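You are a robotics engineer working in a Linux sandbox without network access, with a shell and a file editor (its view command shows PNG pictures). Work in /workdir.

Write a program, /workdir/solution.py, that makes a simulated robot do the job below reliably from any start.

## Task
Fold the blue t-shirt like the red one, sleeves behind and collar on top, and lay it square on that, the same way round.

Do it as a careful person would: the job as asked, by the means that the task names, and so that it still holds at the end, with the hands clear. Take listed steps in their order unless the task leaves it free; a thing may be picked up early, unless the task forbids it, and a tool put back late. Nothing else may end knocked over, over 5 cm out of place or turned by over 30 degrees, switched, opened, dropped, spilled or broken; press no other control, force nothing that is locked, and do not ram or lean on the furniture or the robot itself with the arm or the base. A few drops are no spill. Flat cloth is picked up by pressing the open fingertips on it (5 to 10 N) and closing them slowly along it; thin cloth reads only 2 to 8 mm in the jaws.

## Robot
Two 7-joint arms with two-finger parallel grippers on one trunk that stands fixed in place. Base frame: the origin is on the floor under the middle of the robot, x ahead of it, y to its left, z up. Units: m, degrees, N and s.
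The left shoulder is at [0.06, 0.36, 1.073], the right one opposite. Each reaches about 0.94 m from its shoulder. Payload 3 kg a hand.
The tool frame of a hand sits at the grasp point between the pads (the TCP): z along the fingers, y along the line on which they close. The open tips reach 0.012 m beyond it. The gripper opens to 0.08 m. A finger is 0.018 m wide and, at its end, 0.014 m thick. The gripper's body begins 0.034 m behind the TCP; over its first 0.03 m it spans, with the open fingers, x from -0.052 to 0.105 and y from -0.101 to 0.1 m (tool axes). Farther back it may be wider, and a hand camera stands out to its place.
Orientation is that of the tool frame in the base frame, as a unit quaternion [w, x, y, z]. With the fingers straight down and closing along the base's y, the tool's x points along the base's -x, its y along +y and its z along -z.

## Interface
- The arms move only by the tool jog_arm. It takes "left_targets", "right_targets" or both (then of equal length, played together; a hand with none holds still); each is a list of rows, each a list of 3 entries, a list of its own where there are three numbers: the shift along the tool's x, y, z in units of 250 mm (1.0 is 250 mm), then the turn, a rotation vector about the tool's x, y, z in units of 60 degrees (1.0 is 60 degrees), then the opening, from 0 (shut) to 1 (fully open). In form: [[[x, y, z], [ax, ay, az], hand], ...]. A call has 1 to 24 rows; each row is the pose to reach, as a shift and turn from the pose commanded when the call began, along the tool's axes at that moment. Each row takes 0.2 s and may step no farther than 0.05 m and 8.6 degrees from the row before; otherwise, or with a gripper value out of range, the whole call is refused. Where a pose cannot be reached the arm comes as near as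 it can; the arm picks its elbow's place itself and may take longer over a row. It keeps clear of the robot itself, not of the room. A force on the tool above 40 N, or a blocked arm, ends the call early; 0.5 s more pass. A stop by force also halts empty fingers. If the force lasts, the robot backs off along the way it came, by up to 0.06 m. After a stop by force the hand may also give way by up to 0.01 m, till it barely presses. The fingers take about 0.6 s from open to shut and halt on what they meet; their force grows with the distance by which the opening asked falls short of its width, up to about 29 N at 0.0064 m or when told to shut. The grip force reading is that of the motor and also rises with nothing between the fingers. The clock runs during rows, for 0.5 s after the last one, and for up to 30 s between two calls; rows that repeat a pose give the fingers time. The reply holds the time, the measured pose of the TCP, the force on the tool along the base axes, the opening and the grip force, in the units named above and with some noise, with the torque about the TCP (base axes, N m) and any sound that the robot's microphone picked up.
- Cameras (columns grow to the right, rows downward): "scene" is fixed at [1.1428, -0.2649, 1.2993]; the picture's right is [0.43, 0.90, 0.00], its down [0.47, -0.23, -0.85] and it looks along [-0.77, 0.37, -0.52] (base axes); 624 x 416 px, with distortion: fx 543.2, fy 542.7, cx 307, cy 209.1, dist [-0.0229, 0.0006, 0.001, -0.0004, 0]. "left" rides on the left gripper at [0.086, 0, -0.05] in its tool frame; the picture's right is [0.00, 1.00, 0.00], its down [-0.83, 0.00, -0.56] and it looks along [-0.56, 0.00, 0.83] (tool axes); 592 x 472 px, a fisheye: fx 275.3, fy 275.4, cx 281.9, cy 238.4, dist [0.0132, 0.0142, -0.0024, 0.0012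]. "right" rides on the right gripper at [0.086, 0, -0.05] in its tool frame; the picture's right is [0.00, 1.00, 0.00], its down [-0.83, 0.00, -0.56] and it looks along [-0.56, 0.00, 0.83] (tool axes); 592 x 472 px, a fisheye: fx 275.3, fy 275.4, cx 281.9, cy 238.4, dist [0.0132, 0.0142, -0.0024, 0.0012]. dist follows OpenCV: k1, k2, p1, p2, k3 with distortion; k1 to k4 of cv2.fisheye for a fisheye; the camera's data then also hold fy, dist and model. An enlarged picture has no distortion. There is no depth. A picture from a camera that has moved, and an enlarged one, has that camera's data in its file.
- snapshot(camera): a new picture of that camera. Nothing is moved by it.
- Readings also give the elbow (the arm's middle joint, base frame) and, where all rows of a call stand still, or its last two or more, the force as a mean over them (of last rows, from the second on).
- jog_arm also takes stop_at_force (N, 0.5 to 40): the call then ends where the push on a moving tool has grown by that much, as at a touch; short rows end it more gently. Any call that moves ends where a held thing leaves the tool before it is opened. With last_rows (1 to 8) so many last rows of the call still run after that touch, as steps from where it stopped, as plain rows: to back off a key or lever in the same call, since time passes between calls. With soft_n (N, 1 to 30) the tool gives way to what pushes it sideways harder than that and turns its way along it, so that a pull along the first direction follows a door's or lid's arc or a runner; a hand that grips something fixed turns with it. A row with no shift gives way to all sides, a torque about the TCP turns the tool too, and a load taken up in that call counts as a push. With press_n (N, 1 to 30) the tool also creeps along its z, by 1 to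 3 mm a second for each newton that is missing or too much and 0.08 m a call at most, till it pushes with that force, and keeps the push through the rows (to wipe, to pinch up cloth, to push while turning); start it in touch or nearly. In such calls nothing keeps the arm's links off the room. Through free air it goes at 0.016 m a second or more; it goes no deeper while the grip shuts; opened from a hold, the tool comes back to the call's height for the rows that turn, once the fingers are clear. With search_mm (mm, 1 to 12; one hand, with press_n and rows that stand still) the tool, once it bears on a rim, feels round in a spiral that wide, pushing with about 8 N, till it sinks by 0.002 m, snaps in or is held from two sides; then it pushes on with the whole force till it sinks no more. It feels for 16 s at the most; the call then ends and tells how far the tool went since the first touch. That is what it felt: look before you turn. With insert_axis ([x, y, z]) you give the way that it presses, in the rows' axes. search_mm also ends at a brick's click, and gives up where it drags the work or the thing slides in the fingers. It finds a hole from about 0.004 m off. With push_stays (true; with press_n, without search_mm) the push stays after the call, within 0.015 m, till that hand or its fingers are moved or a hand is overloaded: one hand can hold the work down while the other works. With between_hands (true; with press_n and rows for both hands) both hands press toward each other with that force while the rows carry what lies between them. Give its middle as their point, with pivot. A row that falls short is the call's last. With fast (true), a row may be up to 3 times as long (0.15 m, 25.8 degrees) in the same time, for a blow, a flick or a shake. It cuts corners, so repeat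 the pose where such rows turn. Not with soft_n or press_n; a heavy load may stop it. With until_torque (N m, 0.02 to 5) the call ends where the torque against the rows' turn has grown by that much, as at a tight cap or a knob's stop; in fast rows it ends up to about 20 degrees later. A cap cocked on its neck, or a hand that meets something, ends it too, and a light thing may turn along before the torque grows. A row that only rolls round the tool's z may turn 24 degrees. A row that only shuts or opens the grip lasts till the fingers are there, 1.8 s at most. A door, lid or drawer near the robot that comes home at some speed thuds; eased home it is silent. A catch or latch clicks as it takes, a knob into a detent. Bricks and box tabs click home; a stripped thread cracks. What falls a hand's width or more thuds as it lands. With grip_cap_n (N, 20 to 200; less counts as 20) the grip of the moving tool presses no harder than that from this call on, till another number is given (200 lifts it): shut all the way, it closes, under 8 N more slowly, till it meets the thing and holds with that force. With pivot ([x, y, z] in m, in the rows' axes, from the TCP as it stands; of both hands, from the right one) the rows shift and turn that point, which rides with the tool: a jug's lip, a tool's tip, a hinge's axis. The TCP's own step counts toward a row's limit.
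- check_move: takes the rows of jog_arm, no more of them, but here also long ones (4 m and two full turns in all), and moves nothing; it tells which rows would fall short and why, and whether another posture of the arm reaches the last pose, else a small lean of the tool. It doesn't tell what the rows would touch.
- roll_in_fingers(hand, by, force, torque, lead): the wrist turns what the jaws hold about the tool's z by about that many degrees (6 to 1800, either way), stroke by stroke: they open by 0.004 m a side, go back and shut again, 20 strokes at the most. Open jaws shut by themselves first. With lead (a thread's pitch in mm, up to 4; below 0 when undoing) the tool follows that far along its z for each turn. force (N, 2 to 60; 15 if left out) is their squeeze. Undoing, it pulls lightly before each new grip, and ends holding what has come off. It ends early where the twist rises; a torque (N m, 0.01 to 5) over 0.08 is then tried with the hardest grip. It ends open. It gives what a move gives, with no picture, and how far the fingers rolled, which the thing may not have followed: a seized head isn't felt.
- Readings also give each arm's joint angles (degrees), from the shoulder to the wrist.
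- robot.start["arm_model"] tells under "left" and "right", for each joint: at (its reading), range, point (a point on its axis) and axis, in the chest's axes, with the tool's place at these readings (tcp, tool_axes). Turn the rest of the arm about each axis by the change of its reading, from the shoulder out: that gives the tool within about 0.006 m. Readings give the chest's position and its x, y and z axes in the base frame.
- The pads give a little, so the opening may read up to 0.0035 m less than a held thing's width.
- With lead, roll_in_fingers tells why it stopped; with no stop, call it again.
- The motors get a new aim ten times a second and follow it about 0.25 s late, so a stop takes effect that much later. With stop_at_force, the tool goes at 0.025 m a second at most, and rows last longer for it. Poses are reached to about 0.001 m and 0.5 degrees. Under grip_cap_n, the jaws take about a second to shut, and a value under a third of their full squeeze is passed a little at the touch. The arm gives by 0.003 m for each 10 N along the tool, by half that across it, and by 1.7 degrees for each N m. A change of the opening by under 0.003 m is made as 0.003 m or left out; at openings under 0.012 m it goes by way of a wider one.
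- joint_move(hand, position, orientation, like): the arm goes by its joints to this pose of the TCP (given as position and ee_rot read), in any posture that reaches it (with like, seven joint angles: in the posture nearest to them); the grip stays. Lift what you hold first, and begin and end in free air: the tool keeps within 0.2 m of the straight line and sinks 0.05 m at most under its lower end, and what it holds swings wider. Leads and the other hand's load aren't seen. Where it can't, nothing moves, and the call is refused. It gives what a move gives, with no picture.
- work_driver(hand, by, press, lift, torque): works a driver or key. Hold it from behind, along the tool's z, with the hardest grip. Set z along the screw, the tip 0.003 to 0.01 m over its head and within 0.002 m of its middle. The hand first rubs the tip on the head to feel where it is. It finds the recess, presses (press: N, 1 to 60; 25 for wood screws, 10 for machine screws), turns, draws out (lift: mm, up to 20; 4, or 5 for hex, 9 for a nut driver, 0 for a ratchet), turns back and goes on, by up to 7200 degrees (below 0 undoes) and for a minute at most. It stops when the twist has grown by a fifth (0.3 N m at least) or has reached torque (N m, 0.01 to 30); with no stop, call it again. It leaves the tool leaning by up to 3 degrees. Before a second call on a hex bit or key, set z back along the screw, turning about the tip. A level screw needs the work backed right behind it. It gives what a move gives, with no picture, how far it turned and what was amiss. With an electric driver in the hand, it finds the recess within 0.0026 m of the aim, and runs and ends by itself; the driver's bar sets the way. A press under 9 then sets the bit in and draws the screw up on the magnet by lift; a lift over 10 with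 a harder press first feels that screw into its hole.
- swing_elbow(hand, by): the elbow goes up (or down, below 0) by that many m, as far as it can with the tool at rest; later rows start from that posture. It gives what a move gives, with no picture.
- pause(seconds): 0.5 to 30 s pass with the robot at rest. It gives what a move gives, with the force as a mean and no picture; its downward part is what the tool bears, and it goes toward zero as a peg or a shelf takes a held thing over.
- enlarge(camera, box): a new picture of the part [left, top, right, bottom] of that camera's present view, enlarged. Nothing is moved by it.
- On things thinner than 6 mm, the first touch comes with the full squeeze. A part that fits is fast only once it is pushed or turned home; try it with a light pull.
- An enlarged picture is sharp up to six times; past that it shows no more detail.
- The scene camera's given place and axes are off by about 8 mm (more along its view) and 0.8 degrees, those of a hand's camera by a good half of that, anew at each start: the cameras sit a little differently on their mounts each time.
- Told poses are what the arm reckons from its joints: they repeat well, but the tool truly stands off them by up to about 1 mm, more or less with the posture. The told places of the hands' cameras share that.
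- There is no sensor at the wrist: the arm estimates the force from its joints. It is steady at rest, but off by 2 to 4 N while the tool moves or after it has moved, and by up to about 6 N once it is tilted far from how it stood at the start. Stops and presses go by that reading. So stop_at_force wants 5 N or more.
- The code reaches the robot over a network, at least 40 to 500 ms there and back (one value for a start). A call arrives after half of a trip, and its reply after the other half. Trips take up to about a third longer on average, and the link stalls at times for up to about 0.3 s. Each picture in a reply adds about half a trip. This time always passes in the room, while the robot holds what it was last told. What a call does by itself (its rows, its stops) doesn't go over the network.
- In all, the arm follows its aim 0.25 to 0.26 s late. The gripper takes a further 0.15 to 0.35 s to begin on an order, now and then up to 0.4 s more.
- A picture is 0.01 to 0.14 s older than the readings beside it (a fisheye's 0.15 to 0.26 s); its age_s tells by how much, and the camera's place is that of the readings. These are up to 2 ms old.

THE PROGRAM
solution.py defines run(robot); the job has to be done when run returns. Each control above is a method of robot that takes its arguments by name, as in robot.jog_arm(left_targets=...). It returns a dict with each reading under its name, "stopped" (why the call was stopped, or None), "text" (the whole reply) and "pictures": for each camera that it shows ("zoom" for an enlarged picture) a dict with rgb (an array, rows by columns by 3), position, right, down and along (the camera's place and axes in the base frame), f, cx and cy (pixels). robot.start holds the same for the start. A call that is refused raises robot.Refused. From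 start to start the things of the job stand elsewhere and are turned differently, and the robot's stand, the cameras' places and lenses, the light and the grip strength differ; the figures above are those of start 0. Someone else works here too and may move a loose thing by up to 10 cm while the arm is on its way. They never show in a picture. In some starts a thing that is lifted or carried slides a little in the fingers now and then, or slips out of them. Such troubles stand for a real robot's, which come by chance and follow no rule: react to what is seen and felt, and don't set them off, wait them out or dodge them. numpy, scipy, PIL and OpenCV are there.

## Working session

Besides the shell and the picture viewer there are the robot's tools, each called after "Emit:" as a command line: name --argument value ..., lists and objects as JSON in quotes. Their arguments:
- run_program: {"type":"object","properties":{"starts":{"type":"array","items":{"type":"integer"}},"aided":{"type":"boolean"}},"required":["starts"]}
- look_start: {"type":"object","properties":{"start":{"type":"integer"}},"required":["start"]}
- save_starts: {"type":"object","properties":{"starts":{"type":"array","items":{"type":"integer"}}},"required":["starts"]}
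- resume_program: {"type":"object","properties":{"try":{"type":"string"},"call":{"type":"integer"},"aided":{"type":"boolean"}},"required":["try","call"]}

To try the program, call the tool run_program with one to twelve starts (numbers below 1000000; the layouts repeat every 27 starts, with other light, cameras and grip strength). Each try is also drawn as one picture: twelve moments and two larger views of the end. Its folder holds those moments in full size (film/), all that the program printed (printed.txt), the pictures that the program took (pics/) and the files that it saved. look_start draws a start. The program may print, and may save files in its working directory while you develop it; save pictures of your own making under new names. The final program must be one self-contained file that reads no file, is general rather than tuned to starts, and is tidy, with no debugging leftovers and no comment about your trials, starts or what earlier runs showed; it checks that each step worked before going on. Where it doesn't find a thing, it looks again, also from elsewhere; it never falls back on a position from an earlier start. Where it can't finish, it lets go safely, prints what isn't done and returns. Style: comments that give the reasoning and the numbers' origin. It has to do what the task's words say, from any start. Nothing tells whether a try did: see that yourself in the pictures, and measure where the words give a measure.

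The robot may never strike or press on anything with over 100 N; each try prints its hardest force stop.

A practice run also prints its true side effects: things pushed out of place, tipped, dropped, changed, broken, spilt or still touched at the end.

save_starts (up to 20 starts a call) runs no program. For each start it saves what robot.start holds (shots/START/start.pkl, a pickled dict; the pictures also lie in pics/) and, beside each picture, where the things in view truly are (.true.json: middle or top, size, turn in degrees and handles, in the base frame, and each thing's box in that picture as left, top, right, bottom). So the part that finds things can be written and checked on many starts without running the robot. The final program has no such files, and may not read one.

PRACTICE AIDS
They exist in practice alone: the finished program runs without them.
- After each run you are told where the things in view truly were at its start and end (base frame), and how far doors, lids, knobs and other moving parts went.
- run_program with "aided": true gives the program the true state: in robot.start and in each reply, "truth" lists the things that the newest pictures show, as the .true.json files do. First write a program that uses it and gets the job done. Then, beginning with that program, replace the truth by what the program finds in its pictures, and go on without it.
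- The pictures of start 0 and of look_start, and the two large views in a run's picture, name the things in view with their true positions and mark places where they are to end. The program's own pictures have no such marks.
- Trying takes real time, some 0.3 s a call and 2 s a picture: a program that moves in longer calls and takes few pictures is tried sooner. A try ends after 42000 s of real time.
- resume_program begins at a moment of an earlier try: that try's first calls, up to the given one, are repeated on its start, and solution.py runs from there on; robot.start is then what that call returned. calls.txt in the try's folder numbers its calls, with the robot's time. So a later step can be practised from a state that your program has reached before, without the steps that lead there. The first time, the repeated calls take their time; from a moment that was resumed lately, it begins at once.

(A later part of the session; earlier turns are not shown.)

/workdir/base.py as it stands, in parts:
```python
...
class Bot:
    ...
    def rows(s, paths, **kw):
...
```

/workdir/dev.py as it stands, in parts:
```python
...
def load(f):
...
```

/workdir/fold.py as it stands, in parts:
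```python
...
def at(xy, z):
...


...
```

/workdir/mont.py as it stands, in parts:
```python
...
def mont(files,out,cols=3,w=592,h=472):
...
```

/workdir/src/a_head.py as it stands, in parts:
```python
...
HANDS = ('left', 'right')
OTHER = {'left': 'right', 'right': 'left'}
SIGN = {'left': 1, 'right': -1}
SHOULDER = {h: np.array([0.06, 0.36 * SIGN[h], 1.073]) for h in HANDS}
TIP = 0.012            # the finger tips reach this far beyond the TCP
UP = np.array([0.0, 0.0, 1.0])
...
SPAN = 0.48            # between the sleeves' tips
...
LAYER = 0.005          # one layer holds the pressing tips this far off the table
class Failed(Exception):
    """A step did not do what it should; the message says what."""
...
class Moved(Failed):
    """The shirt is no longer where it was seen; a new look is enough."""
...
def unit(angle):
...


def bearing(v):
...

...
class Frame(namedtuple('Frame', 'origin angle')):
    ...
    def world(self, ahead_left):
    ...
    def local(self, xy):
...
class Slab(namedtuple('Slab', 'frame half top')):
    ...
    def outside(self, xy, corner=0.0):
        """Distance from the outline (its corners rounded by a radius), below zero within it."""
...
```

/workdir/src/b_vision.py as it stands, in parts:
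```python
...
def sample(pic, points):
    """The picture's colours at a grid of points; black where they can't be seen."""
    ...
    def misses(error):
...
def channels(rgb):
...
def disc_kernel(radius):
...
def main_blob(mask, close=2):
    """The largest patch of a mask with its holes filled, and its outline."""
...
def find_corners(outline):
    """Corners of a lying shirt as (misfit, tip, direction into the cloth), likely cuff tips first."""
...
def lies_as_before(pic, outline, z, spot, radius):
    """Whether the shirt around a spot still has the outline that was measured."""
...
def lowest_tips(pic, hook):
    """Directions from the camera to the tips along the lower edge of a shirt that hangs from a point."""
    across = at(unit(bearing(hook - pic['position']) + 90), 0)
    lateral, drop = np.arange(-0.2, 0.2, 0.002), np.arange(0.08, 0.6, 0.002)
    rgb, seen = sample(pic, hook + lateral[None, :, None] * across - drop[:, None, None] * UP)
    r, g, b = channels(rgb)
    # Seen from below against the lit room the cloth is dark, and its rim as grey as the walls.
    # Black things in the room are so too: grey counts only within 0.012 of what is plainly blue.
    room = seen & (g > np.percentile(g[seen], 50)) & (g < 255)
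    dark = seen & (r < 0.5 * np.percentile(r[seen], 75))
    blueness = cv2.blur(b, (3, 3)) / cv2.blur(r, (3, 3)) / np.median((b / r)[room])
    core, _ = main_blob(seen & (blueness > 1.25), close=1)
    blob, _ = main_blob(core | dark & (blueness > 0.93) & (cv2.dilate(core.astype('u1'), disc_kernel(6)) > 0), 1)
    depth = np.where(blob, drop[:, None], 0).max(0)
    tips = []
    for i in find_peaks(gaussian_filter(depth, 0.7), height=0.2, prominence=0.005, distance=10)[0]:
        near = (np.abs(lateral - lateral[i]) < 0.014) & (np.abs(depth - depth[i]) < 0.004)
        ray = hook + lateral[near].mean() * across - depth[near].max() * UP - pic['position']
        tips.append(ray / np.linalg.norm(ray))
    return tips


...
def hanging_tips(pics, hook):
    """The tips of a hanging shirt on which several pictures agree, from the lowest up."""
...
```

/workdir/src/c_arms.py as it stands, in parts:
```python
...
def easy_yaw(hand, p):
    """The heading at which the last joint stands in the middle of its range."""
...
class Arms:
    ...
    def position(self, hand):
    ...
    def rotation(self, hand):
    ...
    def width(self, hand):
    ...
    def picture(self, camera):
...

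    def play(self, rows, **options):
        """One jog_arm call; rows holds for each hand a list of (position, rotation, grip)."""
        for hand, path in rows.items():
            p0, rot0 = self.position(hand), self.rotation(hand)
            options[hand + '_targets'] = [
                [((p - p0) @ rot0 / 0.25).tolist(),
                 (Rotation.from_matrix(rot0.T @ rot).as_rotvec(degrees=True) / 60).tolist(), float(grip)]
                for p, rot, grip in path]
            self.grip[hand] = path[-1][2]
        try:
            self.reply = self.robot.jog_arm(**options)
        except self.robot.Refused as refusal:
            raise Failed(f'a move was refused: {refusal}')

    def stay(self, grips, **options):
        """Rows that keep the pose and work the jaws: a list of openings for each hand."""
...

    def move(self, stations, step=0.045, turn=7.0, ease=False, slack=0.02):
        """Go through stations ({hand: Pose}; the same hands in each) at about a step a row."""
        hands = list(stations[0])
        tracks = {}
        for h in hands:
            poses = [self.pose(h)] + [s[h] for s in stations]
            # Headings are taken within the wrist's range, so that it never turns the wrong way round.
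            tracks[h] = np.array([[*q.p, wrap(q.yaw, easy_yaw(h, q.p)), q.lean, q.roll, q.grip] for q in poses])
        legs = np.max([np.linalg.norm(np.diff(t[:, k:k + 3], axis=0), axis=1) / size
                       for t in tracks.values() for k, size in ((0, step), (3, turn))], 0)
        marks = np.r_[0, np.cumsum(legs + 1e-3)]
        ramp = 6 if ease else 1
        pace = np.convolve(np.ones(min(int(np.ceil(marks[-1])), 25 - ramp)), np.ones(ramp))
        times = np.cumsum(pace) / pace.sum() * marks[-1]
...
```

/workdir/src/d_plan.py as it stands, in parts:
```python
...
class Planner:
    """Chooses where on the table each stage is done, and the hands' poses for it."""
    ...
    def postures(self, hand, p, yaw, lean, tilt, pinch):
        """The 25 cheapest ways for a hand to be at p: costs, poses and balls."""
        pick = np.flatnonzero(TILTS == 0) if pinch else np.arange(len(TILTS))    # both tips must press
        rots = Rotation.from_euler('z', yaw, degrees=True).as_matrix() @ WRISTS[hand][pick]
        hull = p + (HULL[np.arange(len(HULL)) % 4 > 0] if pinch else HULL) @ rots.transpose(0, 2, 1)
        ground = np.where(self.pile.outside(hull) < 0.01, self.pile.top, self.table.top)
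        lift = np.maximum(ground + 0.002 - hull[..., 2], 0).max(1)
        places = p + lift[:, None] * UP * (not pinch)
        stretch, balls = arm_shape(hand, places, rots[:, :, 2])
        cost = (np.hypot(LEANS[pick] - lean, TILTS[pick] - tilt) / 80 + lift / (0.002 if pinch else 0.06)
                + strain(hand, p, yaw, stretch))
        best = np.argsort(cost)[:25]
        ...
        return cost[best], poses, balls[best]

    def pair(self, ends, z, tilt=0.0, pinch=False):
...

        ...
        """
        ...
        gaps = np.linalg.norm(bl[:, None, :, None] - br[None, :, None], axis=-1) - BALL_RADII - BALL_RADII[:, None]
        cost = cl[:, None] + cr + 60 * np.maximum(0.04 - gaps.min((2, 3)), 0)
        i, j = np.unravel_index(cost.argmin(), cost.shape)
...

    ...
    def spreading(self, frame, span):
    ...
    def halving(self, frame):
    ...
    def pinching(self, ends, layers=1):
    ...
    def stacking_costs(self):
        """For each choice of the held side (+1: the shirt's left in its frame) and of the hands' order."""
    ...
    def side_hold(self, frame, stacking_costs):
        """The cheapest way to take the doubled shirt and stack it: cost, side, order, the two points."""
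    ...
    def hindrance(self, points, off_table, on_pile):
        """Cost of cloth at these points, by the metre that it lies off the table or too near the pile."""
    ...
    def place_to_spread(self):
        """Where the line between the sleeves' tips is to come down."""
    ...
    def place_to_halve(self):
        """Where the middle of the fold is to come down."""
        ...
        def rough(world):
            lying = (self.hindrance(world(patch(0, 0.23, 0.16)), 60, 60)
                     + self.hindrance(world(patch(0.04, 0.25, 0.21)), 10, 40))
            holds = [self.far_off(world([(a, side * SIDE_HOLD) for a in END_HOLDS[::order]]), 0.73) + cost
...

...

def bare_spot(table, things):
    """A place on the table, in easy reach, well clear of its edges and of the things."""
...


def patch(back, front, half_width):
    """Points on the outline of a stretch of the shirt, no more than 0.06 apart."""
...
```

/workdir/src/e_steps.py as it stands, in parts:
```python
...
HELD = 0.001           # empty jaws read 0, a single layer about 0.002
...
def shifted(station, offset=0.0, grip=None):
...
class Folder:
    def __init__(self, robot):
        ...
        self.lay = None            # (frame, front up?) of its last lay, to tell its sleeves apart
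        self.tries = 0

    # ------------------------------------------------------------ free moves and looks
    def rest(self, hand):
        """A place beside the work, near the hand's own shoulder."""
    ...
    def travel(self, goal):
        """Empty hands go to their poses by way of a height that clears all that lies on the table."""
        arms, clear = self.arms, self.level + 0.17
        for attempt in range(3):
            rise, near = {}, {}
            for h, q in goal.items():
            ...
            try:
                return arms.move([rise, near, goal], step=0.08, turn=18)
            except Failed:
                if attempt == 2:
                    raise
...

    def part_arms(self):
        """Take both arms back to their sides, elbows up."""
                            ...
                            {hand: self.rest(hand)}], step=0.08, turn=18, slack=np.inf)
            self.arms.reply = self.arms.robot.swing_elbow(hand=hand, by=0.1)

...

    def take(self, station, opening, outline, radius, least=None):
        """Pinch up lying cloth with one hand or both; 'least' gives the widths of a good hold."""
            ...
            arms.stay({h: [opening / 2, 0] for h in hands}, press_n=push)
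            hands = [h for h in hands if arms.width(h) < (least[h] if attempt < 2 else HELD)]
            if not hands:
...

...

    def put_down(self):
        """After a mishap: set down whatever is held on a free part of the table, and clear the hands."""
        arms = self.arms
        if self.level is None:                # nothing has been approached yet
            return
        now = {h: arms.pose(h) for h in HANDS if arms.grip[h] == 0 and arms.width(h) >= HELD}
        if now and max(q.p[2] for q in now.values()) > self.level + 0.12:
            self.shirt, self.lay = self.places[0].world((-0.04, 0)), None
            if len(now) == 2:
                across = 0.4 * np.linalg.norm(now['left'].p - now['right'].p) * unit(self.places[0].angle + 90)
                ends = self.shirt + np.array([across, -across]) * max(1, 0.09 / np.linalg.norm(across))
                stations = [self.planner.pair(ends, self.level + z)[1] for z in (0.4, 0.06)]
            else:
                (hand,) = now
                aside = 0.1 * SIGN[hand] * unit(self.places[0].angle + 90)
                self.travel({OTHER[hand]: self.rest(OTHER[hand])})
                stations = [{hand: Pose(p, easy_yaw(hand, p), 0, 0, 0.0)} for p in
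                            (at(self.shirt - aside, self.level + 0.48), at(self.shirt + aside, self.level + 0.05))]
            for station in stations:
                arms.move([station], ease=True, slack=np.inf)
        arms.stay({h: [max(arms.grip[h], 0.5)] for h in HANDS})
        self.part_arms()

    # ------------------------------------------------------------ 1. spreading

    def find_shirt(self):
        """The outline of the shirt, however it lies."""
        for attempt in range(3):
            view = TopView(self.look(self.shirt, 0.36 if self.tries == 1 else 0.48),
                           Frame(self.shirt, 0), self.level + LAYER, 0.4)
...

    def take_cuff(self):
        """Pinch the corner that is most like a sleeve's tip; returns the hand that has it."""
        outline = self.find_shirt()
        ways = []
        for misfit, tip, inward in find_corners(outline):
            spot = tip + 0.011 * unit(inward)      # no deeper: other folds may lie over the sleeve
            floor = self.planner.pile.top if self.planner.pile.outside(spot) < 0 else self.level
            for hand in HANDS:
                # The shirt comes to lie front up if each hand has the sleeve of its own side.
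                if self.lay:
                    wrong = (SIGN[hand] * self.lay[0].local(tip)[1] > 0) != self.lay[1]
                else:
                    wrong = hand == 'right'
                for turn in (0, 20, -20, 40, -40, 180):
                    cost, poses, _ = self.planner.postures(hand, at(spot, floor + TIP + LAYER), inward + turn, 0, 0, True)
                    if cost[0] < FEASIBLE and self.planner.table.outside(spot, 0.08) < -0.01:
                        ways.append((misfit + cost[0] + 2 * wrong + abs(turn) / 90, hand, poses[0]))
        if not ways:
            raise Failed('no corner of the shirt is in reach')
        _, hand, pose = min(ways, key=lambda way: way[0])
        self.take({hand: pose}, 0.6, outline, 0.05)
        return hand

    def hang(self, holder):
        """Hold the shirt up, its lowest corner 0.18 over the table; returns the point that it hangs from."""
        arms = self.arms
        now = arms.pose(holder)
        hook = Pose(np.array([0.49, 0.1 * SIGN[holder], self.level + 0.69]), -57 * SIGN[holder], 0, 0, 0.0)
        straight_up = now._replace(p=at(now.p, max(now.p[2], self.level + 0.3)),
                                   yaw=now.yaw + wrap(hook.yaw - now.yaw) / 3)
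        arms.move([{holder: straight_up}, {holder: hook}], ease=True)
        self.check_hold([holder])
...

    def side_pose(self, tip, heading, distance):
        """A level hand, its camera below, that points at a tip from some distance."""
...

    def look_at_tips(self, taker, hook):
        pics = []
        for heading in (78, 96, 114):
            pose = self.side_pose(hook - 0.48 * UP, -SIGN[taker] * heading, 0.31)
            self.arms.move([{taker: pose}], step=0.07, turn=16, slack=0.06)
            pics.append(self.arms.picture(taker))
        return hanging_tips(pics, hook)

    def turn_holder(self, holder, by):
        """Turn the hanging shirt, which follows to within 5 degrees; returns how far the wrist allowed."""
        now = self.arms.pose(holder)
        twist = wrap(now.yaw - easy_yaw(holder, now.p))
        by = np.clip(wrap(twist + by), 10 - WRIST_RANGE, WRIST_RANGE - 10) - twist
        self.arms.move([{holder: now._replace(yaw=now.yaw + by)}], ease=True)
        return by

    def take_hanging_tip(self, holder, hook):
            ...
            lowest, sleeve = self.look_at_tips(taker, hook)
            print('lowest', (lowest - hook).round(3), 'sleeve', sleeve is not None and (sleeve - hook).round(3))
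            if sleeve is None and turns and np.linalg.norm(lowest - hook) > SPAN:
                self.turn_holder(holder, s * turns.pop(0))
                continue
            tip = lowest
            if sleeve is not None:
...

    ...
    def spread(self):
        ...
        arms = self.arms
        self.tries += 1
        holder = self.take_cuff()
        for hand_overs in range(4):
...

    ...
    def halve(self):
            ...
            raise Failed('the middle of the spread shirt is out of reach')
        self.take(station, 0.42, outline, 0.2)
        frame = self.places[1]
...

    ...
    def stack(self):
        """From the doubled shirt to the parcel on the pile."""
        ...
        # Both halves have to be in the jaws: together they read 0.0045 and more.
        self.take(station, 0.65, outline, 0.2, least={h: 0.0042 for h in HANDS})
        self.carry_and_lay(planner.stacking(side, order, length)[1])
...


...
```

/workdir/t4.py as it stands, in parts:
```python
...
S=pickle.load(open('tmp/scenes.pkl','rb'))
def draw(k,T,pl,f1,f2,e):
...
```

View /workdir/tmp/a.jpg

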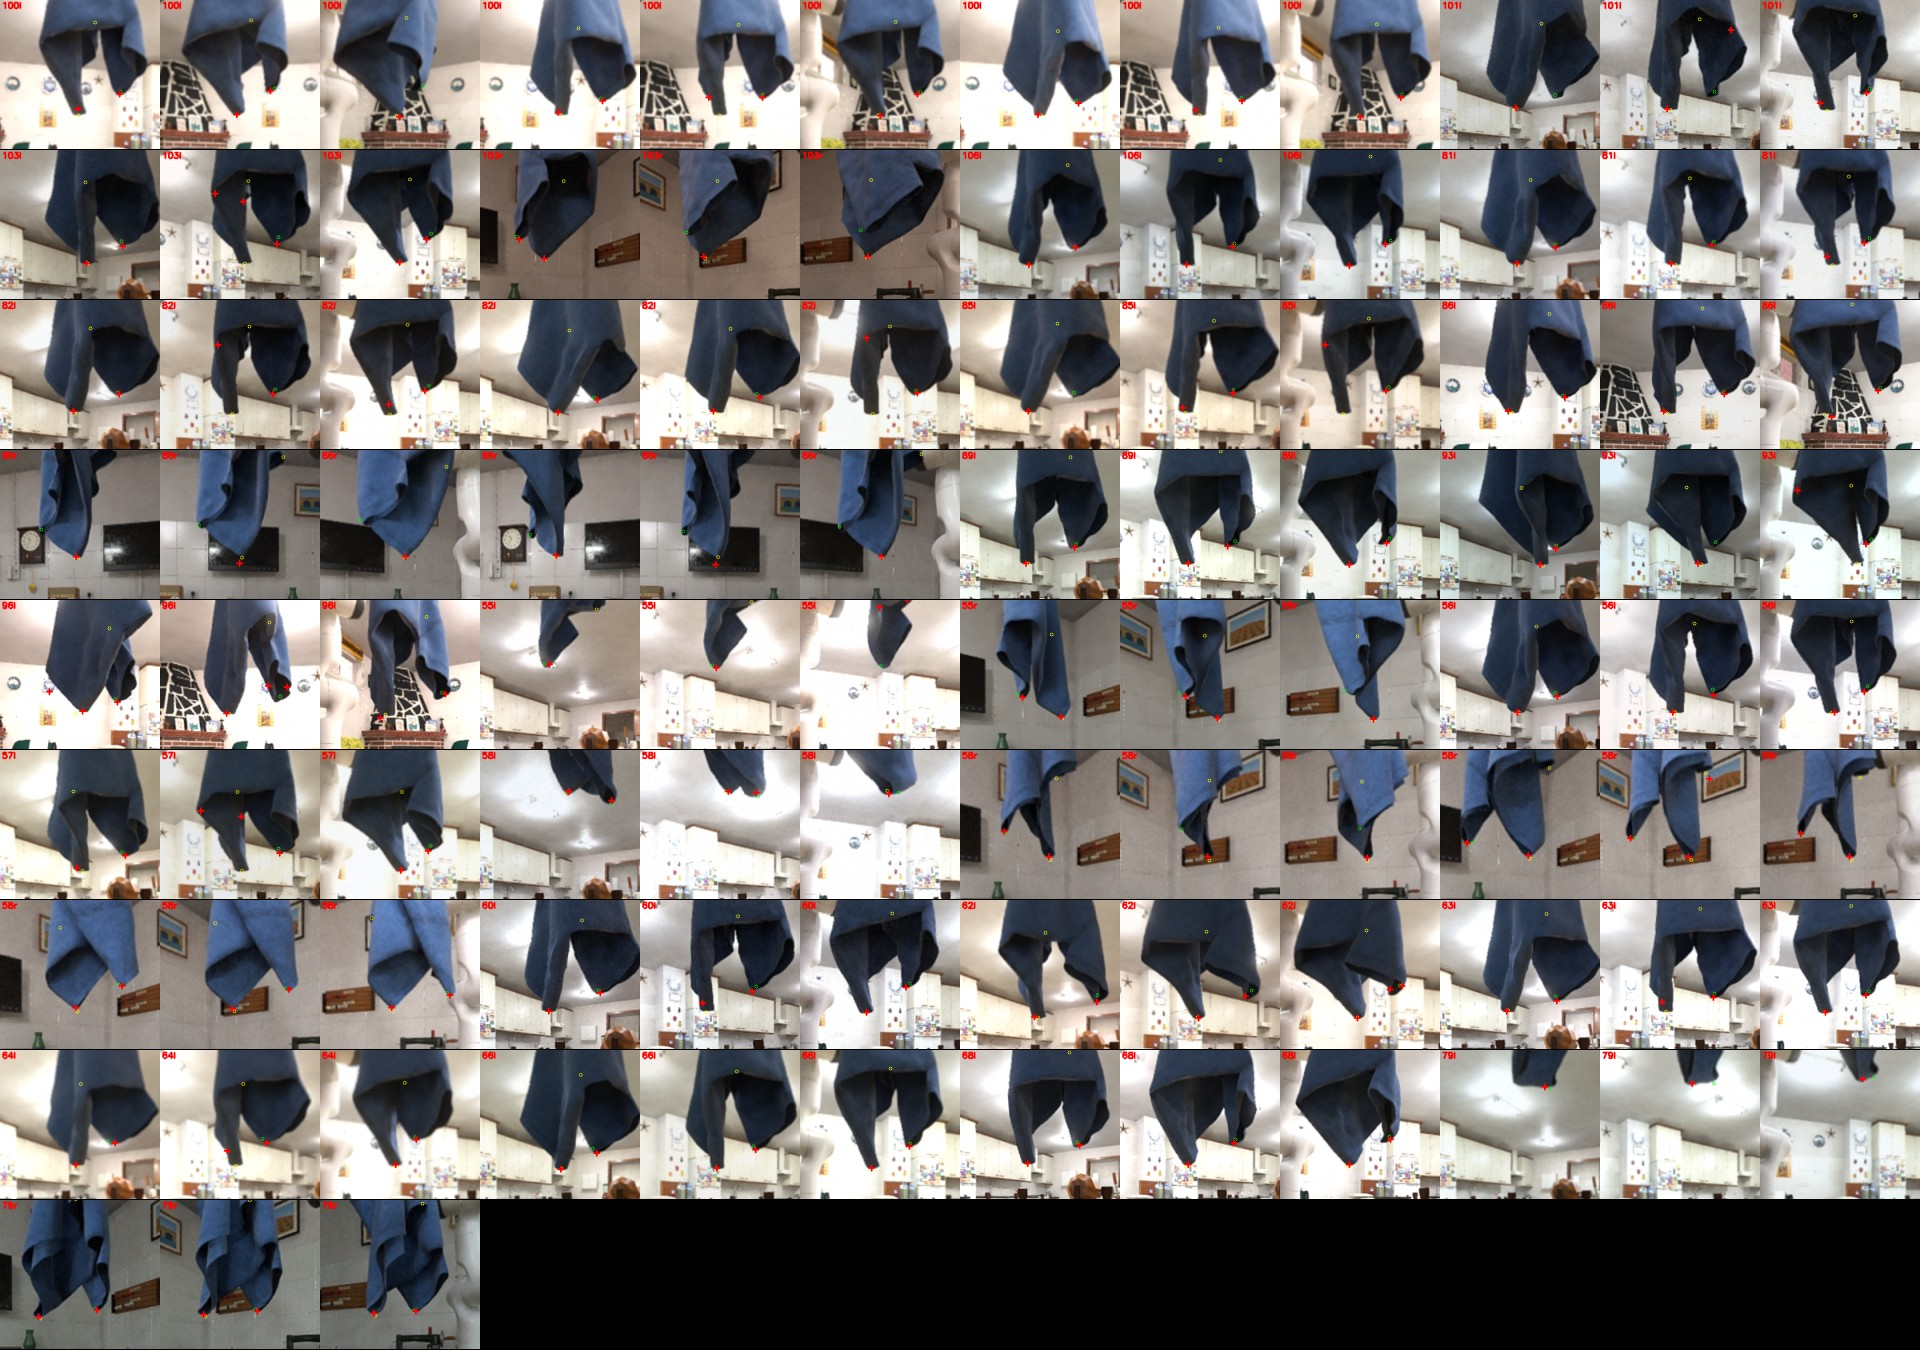

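```bash
cd /workdir && cat > t13.py <<'EOF'
from dev import *
import sys,re
ims=[]
for d,ns in (('019_start100',(1,2,5)),('019_start101',(0,1)),('019_start82',(1,)),('019_start85',(2,)),('019_start93',(1,2)),('019_start86',(2,4,7)),('018_start58',(6,)),('019_start96',(2,)),('018_start57',(1,))):
    X=[x for x in open('runs/'+d+'/log.txt') if 'look_at_tips' in x and 'pics/' in x]
    for n in ns:
        p=load('runs/'+d+'/'+X[n].split()[1]); hook=np.array([0.488,0.098 if 'right' in X[n] else -0.098,1.417])
        across=F.at(F.unit(F.bearing(hook-p['position'])+90),0)
        lateral, drop = np.arange(-0.2, 0.2, 0.002), np.arange(0.08, 0.6, 0.002)
        rgb, seen = F.sample(p, hook + lateral[None, :, None] * across - drop[:, None, None] * F.UP)
        r,g,b=F.channels(rgb); room = seen & (g > np.percentile(g[seen], 50)) & (g < 255)
        bl=cv2.blur(b,(3,3))/cv2.blur(r,(3,3))/np.median((b/r)[room])
        c=np.zeros(rgb.shape,'u1')
        for t,col in ((0.93,(90,90,90)),(1.03,(0,0,200)),(1.1,(0,160,255)),(1.17,(0,220,0)),(1.25,(255,120,0))): c[bl>t]=col
        ims+=[(255*(rgb[100:,:,::-1]/255)**0.6).astype('u1'),c[100:]]
mont.mont(ims,'tmp/a.jpg',6,300,240)
EOF
python3 t13.py
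```

```text
(no output)
```

View /workdir/tmp/a.jpg

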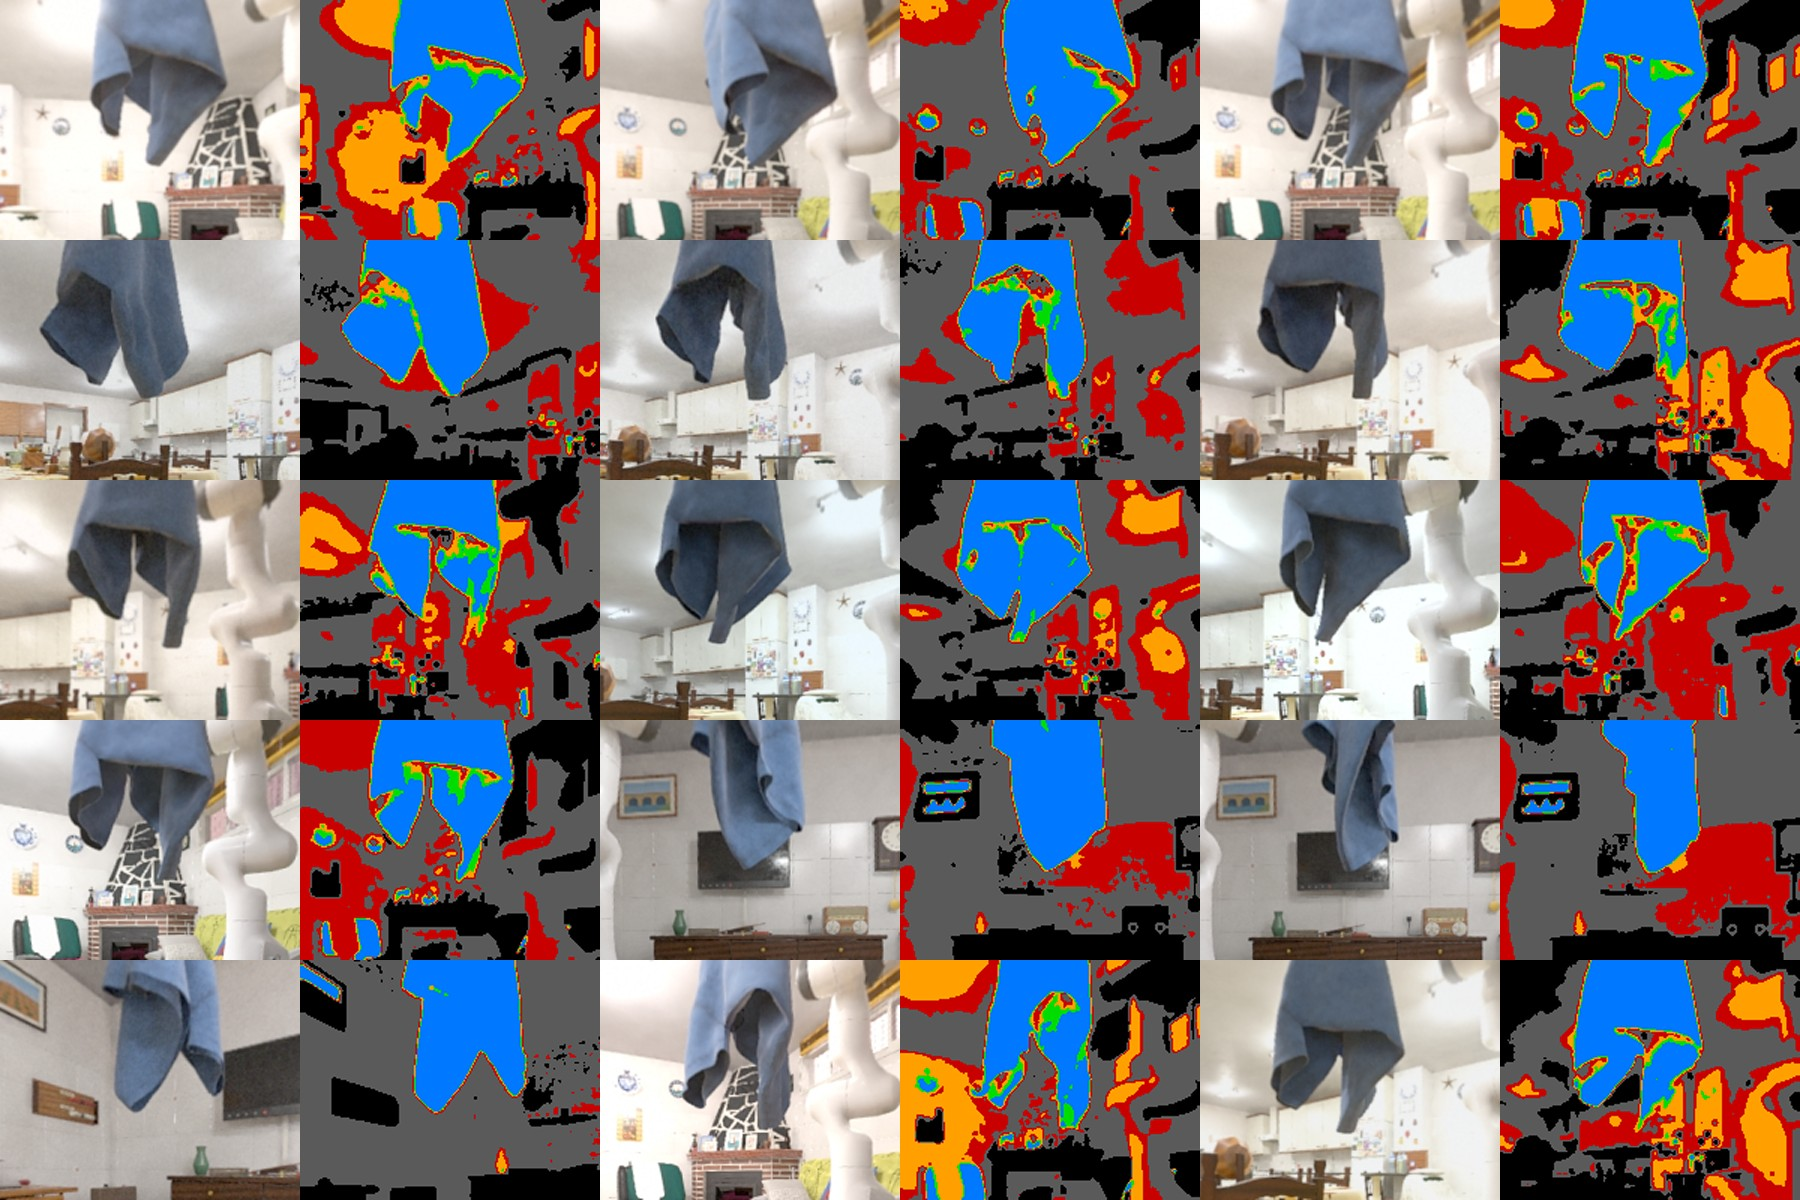

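```bash
cd /workdir && python3 - <<'EOF'
B='src/b_vision.py'
s=open(B).read()
a=s[s.index("    core, _ = main_blob(seen & (blueness"):s.index("    depth = np.where(blob, drop")]
s=s.replace(a,'''    core = cv2.morphologyEx((dark & (blueness > 1.15)).astype('u1'), cv2.MORPH_OPEN, disc_kernel(1))
    blob, _ = main_blob(dark & (blueness > 0.93) & (cv2.dilate(core, disc_kernel(5)) > 0), close=1)
''').replace("within 0.012 of what","within 0.01 of what")
open(B,'w').write(s)
EOF
python3 t8.py runs/019_start{100,101,103,106,81,82,85,86,89,93,96} runs/018_* | cut -c1-110
```

```text
019 100 l held S1 0.013 H2 0.501 [2. 6. 2.] | S2 0.485 [ -8. -16.  -8.] ['w0.0043', 'w0.0']
019 100 l held S1 0.013 H2 0.498 [1. 8. 5.] | S2 0.483 [ -1. -11.  -6.] ['w0.0043', 'w0.0']
019 100 l held S1 0.014 H2 0.501 [-1.  9.  2.] | S2 0.483 [  1. -10.  -6.] ['w0.0043', 'w0.0']
019 101 l held S1 0.014 H2 0.495 [-0. -3.  2.] | S2 0.483 [ -6. -15. -10.] ['w0.0033', 'w0.0026']
019 103 l held S1 0.013 H2 0.501 [-0. -5.  0.] | S2 0.482 [ -3. -12. -12.] ['w0.0033', 'w0.0024']
019 103 r held S2 0.018 H1 0.491 [1. 3. 2.] ['w0.0053', 'w0.0037']
019 106 l held S1 0.011 H2 0.501 [-0.  2.  2.] | S2 0.480 [ -4. -13.  -6.] ['w0.0039', 'w0.0026']
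019 81 l held S1 0.011 H2 0.501 [-2.  0.  3.] | S2 0.480 [ -4. -14.  -9.] ['w0.0045', 'w0.0025']
019 82 l held S1 0.013 H2 0.480 [-14.  30.  23.] | S2 0.479 [ -3. -13.  -9.] ['w0.0037', 'w0.0']
019 82 l held S1 0.013 H2 0.500 [-1. -6.  2.] | S2 0.478 [ 3. -9. -7.] ['w0.0037', 'w0.0029']
019 85 l held S1 0.010 H2 0.498 [ -1. -10.   5.] | S2 0.477 [ -0. -15.  -9.] ['w0.0038', 'w0.0038']
019 86 l held S1 0.013 H2 0.498 [-0. 24.  5.] | S2 0.479 [ -0. -12.  -7.] ['w0.0043', 'w0.0026']
019 86 r held S2 0.023 H1 0.495 [ 1.  6. -2.] ['w0.0', 'w0.0032']
019 86 r held S2 0.022 H1 0.488 [-4. -6.  5.] ['w0.0024', 'w0.0032']
019 89 l held S1 0.013 H2 0.498 [-1.  5.  2.] | S2 0.479 [-7. -6. -8.] ['w0.0036', 'w0.0027']
019 93 l held S1 0.010 H2 0.503 [-1.  6.  2.] ['w0.003', 'w0.0023']
019 96 l held S1 0.015 H2 0.508 [  8. -10.  -3.] | S2 0.483 [ -5. -19. -12.] ['w0.0049', 'w0.0029']
018 55 l held S1 0.016 S2 0.399 [ 7.  5. -2.] ['w0.0047', 'w0.0043']
018 55 r held S2 0.026 H1 0.504 [1. 3. 3.] | S1 0.475 [-10.   1.  -5.] ['w0.004', 'w0.0043']
018 56 l held S1 0.015 H2 0.500 [-1.  2.  1.] | S2 0.480 [ -0. -14. -11.] ['w0.0037', 'w0.0025']
018 57 l held S1 0.020 H2 0.508 [-2.  4.  4.] | S2 0.499 [  1. -12.  -9.] ['w0.0026', 'w0.0026']
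018 58 l held S1 0.017 S2 0.443 [-13. -21.  -8.] | H2 0.375 [ 5. -4. -4.] ['w0.0053', 'w0.0025']
018 58 r held S2 0.016 H1 0.486 [3. 4. 6.] 
018 58 r held S2 0.018 H1 0.486 [ 4. -1.  7.] | S1 0.478 [ 5.  9. -2.] ['w0.0', 'w0.0025']
018 58 r held S2 0.016 H1 0.486 [3. 1. 6.] | S1 0.475 [-6. -1. -2.] ['w0.0025', 'w0.0025']
018 60 l held S1 0.011 H2 0.497 [1. 2. 3.] | S2 0.476 [ -4. -12.  -9.] ['w0.0033', 'w0.0026']
018 62 l held S1 0.010 H2 0.506 [ 1.  0. -0.] | S2 0.499 [ -8. -16. -13.] ['w0.0044', 'w0.0031']
018 63 l held S1 0.015 H2 0.497 [-2. -1.  0.] | S2 0.483 [-2. -9. -8.] ['w0.0031', 'w0.0024']
018 64 l held S1 0.010 H2 0.501 [0. 4. 3.] | S2 0.479 [  7. -15.  -8.] ['w0.0037', 'w0.0019']
018 66 l held S1 0.009 H2 0.511 [1. 3. 2.] | S2 0.485 [  3. -13.  -9.] ['w0.0032', 'w0.0026']
018 68 l held S1 0.012 H2 0.499 [3. 4. 4.] | S2 0.474 [ 1.  1. -5.] ['w0.0038', 'w0.0027']
018 79 l held S1 0.016 S2 0.399 [-34. -69. -36.] ['w0.0049', 'w0.0027']
018 79 r held S2 0.016 H1 0.514 [2. 2. 3.] | S1 0.494 [-4.  4. -2.] ['w0.0027', 'w0.0023']
```

```bash
cd /workdir && cp -r src src_019 && python3 - <<'EOF'
def sub(f,a,b,n=1):
    s=open(f).read(); assert s.count(a)>=1,(f,a); open(f,'w').write(s.replace(a,b,n))
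def between(f,a,b,new):
    s=open(f).read(); i=s.index(a); j=s.index(b,i) if b else len(s); open(f,'w').write(s[:i]+new+s[j:])
A,B,C,D,E=['src/'+x for x in ('a_head.py','b_vision.py','c_arms.py','d_plan.py','e_steps.py')]
sub(C,'''    def play(self''','''    def raise_elbows(self, hands=HANDS):
        """Left to themselves the elbows sink inwards, into each other's way."""
        for hand in hands:
            self.reply = self.robot.swing_elbow(hand=hand, by=0.15)

    def play(self''')
sub(C,"ease=False, slack=0.02):","ease=False, slack=0.02, resumes=2):")
between(C,"        for h in hands:\n            p, rot, _ = rows[h][-1]",None,'''        misses = np.array([[np.linalg.norm(self.position(h) - p)
                            + 0.1 * Rotation.from_matrix(rot.T @ self.rotation(h)).magnitude()
                            for p, rot, _ in rows[h]] for h in hands]).max(0)
        if misses[-1] <= slack:
            return
        if self.reply['stopped'] and 'force' in self.reply['stopped'] or not resumes:
            raise Failed(f'a move fell short by {misses[-1]:.3f} ({self.reply["stopped"] or "out of reach"})')
        # A row that falls short ends the call, even if only an elbow was in the way.
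        self.raise_elbows(hands)
        done = min(np.searchsorted(marks, times[misses.argmin()] + 0.5), len(stations)) - 1
        self.move(stations[done:], step, turn, ease, slack, resumes - 1)
''')
sub(D,'''        ground = np.where(self.pile.outside(hull) < 0.01, self.pile.top, self.table.top)
''','''        ground = np.where(self.pile.outside(hull) < 0.02, self.pile.top + 0.004, self.table.top)
''')
sub(D,'''        cost = cl[:, None] + cr + 60 * np.maximum(0.04 - gaps.min((2, 3)), 0)''','''        gap = gaps.min((2, 3))
        cost = cl[:, None] + cr + 50 * np.maximum(0.04 - gap, 0) + 250 * np.maximum(0.02 - gap, 0)''')
sub(D,'''            lying = (self.hindrance(world(patch(0, 0.23, 0.16)), 60, 60)
                     + self.hindrance(world(patch(0.04, 0.25, 0.21)), 10, 40))''','''            # What lies between the lines to lift it by must be flat; sides and sleeves matter less.
            lying = (self.hindrance(world(patch(0, 0.23, 0.11)), 60, 60)
                     + self.hindrance(world(patch(0, 0.22, 0.16)), 10, 25)
                     + self.hindrance(world(patch(0.04, 0.25, 0.2)), 3, 10))''')
between(D,"def bare_spot","def patch",'''def bare_spot(table, things, hands=HANDS):
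    """A place on the table, in easy reach, well clear of its edges and of the things."""
    grid = np.stack(np.meshgrid(*[np.arange(-h, h, 0.02) for h in table.half]), -1).reshape(-1, 2)
    xy = table.frame.world(grid)
    room = np.min([-table.outside(xy, 0.08)] + [np.linalg.norm(xy - t, axis=1) - 0.13 for t in things], 0)
    reach = np.min([np.linalg.norm(xy - SHOULDER[h][:2], axis=1) for h in hands], 0)
    return xy[np.argmax(np.minimum(room, 0.15) - np.maximum(np.abs(reach - 0.55) - 0.17, 0) - 0.01 * reach)]


''')
sub(E,"            self.arms.reply = self.arms.robot.swing_elbow(hand=hand, by=0.1)","            self.arms.raise_elbows([hand])")
sub(E,"step=0.08, turn=18)\n            except Failed:\n                if attempt == 2:","step=0.08, turn=18, resumes=1)\n            except Failed:\n                if attempt == 1:")
sub(E,"        for attempt in range(3):\n            rise, near","        for attempt in range(2):\n            rise, near")
sub(E,"        self.tries = 0\n","        self.pinched = []          # spots on the shirt where a spreading was begun\n")
sub(E,"        self.tries += 1\n","")
between(E,"    def take(self","        for attempt in range(3):\n            arms.move([shifted({h: station",'''    def take(self, station, opening, outline=None, radius=0.2, least=HELD):
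        """Pinch up lying cloth with one hand or both; 'least' is the width of a good hold.

        From just above, the cameras make sure that the shirt still has its outline.
        """
        arms, hands = self.arms, list(station)
        hover = shifted(station, 0.08 * UP, opening)
        self.travel(hover if len(hands) == 2 else {**hover, OTHER[hands[0]]: self.rest(OTHER[hands[0]])})
        arms.raise_elbows(hands)
        if outline is not None and not all(
                lies_as_before(arms.picture(h), outline, self.level + LAYER, station[h].p[:2], radius) for h in hands):
            raise Moved('the shirt has been moved')
''')
sub(E,"(least[h] if attempt < 2 else HELD)","(least if attempt < 2 else HELD)")
sub(E,"self.take(station, 0.65, outline, 0.2, least={h: 0.0042 for h in HANDS})","self.take(station, 0.65, outline, least=0.0042)")
sub(E,"self.take(station, 0.42, outline, 0.2)","self.take(station, 0.42, outline)")
between(E,"    def put_down","    # ------------------------------------------------------------ 1. spreading",'''    def put_down(self):
        """After a mishap: set down whatever is held on a free part of the table, and clear the hands."""
        arms, planner = self.arms, self.planner
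        if self.level is None:                # nothing has been approached yet
            return
        now = {h: arms.pose(h) for h in HANDS if arms.grip[h] == 0 and arms.width(h) >= HELD}
        if now and max(q.p[2] for q in now.values()) > self.level + 0.14:
            # One hand is enough for that; the shirt is left trailing from the corner that it holds.
            middle = self.places[1].world((0.11, 0))
            hand = min(now, key=lambda h: np.linalg.norm(middle - SHOULDER[h][:2]))
            arms.stay({OTHER[hand]: [1]})
            self.travel({OTHER[hand]: self.rest(OTHER[hand])})
            self.shirt, self.lay = bare_spot(planner.table, [planner.pile.frame.origin], [hand]), None
            inward = unit(bearing(SHOULDER[hand][:2] - self.shirt))
            for p in (at(self.shirt - 0.04 * inward, self.level + 0.52), at(self.shirt + 0.08 * inward, self.level + 0.08)):
                pose = planner.postures(hand, p, easy_yaw(hand, p), 0, 0, False)[1][0]
                arms.move([{hand: pose}], ease=True, slack=np.inf)
        arms.stay({h: [max(arms.grip[h], 0.5)] for h in HANDS})
        self.part_arms()

''')
sub(E,"0.36 if self.tries == 1 else 0.48","0.48 if self.pinched else 0.36")
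between(E,"    def take_cuff","    def hang(",'''    def take_cuff(self):
        """Pinch the corner that is most like a sleeve's tip; returns the hand that has it."""
        planner, pile = self.planner, self.planner.pile
        outline = self.find_shirt()
        # No deeper into a corner than 0.011: other folds may lie over the sleeve.
        spots = [(misfit, at(spot, self.level + LAYER), inward) for misfit, tip, inward in find_corners(outline)
                 if pile.outside(spot := tip + 0.011 * unit(inward)) > 0.02 and planner.table.outside(spot, 0.08) < -0.01]
        # On the pile the fingers must keep away from the edges, or they take the red shirt along.
        on_pile = pile.outside(self.shirt) < -0.03
        spots += [(10 - 20 * on_pile, at(self.shirt, pile.top + 0.05), pile.frame.angle)]
        ways = []
        for misfit, spot, inward in spots:
            again = sum(np.linalg.norm(spot - before) < 0.015 for before in self.pinched)
            for hand in HANDS:
                # The shirt comes to lie front up if each hand has the sleeve of its own side.
                if self.lay:
                    wrong = (SIGN[hand] * self.lay[0].local(spot)[1] > 0) != self.lay[1]
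                else:
                    wrong = hand == 'right'
                for turn in (0, 20, -20, 40, -40, 180):
                    cost, poses, _ = planner.postures(hand, spot + TIP * UP, inward + turn, 0, 0, True)
                    if cost[0] < 1.5:
                        ways.append((misfit + cost[0] + 2 * wrong + abs(turn) / 90 + 1.5 * again, hand, poses[0], spot))
        if not ways:
            raise Failed('no corner of the shirt is in reach')
        _, hand, pose, spot = min(ways, key=lambda way: way[0])
        self.pinched.append(spot)
        self.take({hand: pose}, 0.6, outline if spot[2] < pile.top else None, 0.05)
        return hand

''')
between(E,"    def look_at_tips","    def turn_holder",'''    def look_at_tips(self, taker, hook):
        """The lowest tip of the hanging shirt and, if it hangs by a sleeve, the other sleeve's tip (or None)."""
        pics = []
        for heading in (74, 88, 102, 116):
            pose = self.side_pose(hook - 0.48 * UP, -SIGN[taker] * heading, 0.31)
            self.arms.move([{taker: pose}], step=0.07, turn=16, slack=0.06)
            pics.append(self.arms.picture(taker))
        tips = hanging_tips(pics, hook)
        print('tips', [((t - hook).round(3).tolist(), np.linalg.norm(t - hook).round(3).item()) for t in tips])
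        # From a sleeve's tip it is 0.5 to the far corner of the hem, which hangs plumb; the other sleeve stands off.
        far = sorted((t for t in tips if np.linalg.norm(t - hook) > SPAN - 0.025),
                     key=lambda t: np.linalg.norm((t - hook)[:2]))
        return (far[0], far[1]) if len(far) > 1 else (tips[0] if tips else None, None)

''')
sub(E,'''            print('lowest', (lowest - hook).round(3), 'sleeve', sleeve is not None and (sleeve - hook).round(3))
            if sleeve is None and turns and np.linalg.norm(lowest - hook) > SPAN:
                self.turn_holder(holder, s * turns.pop(0))
                continue
''','''            if sleeve is None and turns and (lowest is None or np.linalg.norm(lowest - hook) > SPAN):
                self.turn_holder(holder, s * turns.pop(0))
                continue
            if lowest is None:
                break
''')
EOF
cat > t14.py <<'EOF'
from dev import *
import sys
exec(open('t4.py').read().split("for k,(T,pl) in S.items():")[0].split("import time")[1]); import time
for k,(T,pl) in S.items():
    if str(k%27) not in sys.argv[1:]: continue
    t=time.time(); P=F.Planner(T,pl)
    c1,f1=P.place_to_spread(); c2,f2=P.place_to_halve(); sc=P.stacking_costs(); c,side,order,e=P.side_hold(f2,sc)
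    print(k%27,f'spread {c1:.2f} {f1.origin.round(2)} {f1.angle:.0f} stroke {P.spreading(f1,0.445)[0]:.2f} | halve {c2:.2f} {f2.origin.round(2)} {f2.angle:.0f} stroke {P.halving(f2)[0]:.2f} pinch {P.pinching(e,2)[0]:.2f} {side} {order} | stack',np.round(list(sc.values()),1),f'{time.time()-t:.1f}s')
    ims.append(draw(k,T,pl,f1,f2,e))
mont.mont(ims,'tmp/a.jpg',4,400,400)
EOF
python3 t14.py 5 15 19 12 25 8 20 1
```

```text
1 spread 0.00 [ 0.69 -0.03] 45 stroke 0.00 | halve 0.47 [ 0.58 -0.13] 38 stroke 0.00 pinch 0.00 1 -1 | stack [16.1  0.5 14.7  0.2] 10.7s
5 spread 1.23 [ 0.57 -0.41] -6 stroke 0.21 | halve 2.42 [ 0.51 -0.49] 76 stroke 1.15 pinch 0.12 1 -1 | stack [0.3 0.6 1.3 1. ] 10.7s
8 spread 0.09 [ 0.71 -0.  ] 45 stroke 0.00 | halve 0.83 [ 0.6  -0.08] 38 stroke 0.03 pinch 0.00 1 -1 | stack [2.6 0.8 8.1 0.3] 10.2s
12 spread 1.17 [ 0.83 -0.12] 22 stroke 0.23 | halve 0.53 [ 0.65 -0.24] 45 stroke 0.08 pinch 0.06 1 -1 | stack [12.9  0.2 25.3  0.3] 10.2s
15 spread 0.69 [ 0.54 -0.45] 0 stroke 0.06 | halve 1.72 [ 0.51 -0.48] 68 stroke 0.65 pinch 0.06 1 -1 | stack [0.4 0.4 3.1 0.6] 10.3s
19 spread 1.90 [ 0.57 -0.31] 68 stroke 0.26 | halve 3.37 [ 0.47 -0.52] 68 stroke 1.53 pinch 0.96 1 -1 | stack [4.6 0.3 6.1 0.6] 10.0s
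20 spread 0.05 [0.69 0.09] 44 stroke 0.00 | halve 0.48 [0.54 0.01] 44 stroke 0.03 pinch 0.00 -1 -1 | stack [23.3  0.8 24.9  0.3] 10.1s
25 spread 0.46 [0.74 0.03] 45 stroke 0.26 | halve 0.86 [ 0.61 -0.03] 38 stroke 0.12 pinch 0.00 1 -1 | stack [5.9 0.7 9.6 0.3] 10.2s
```

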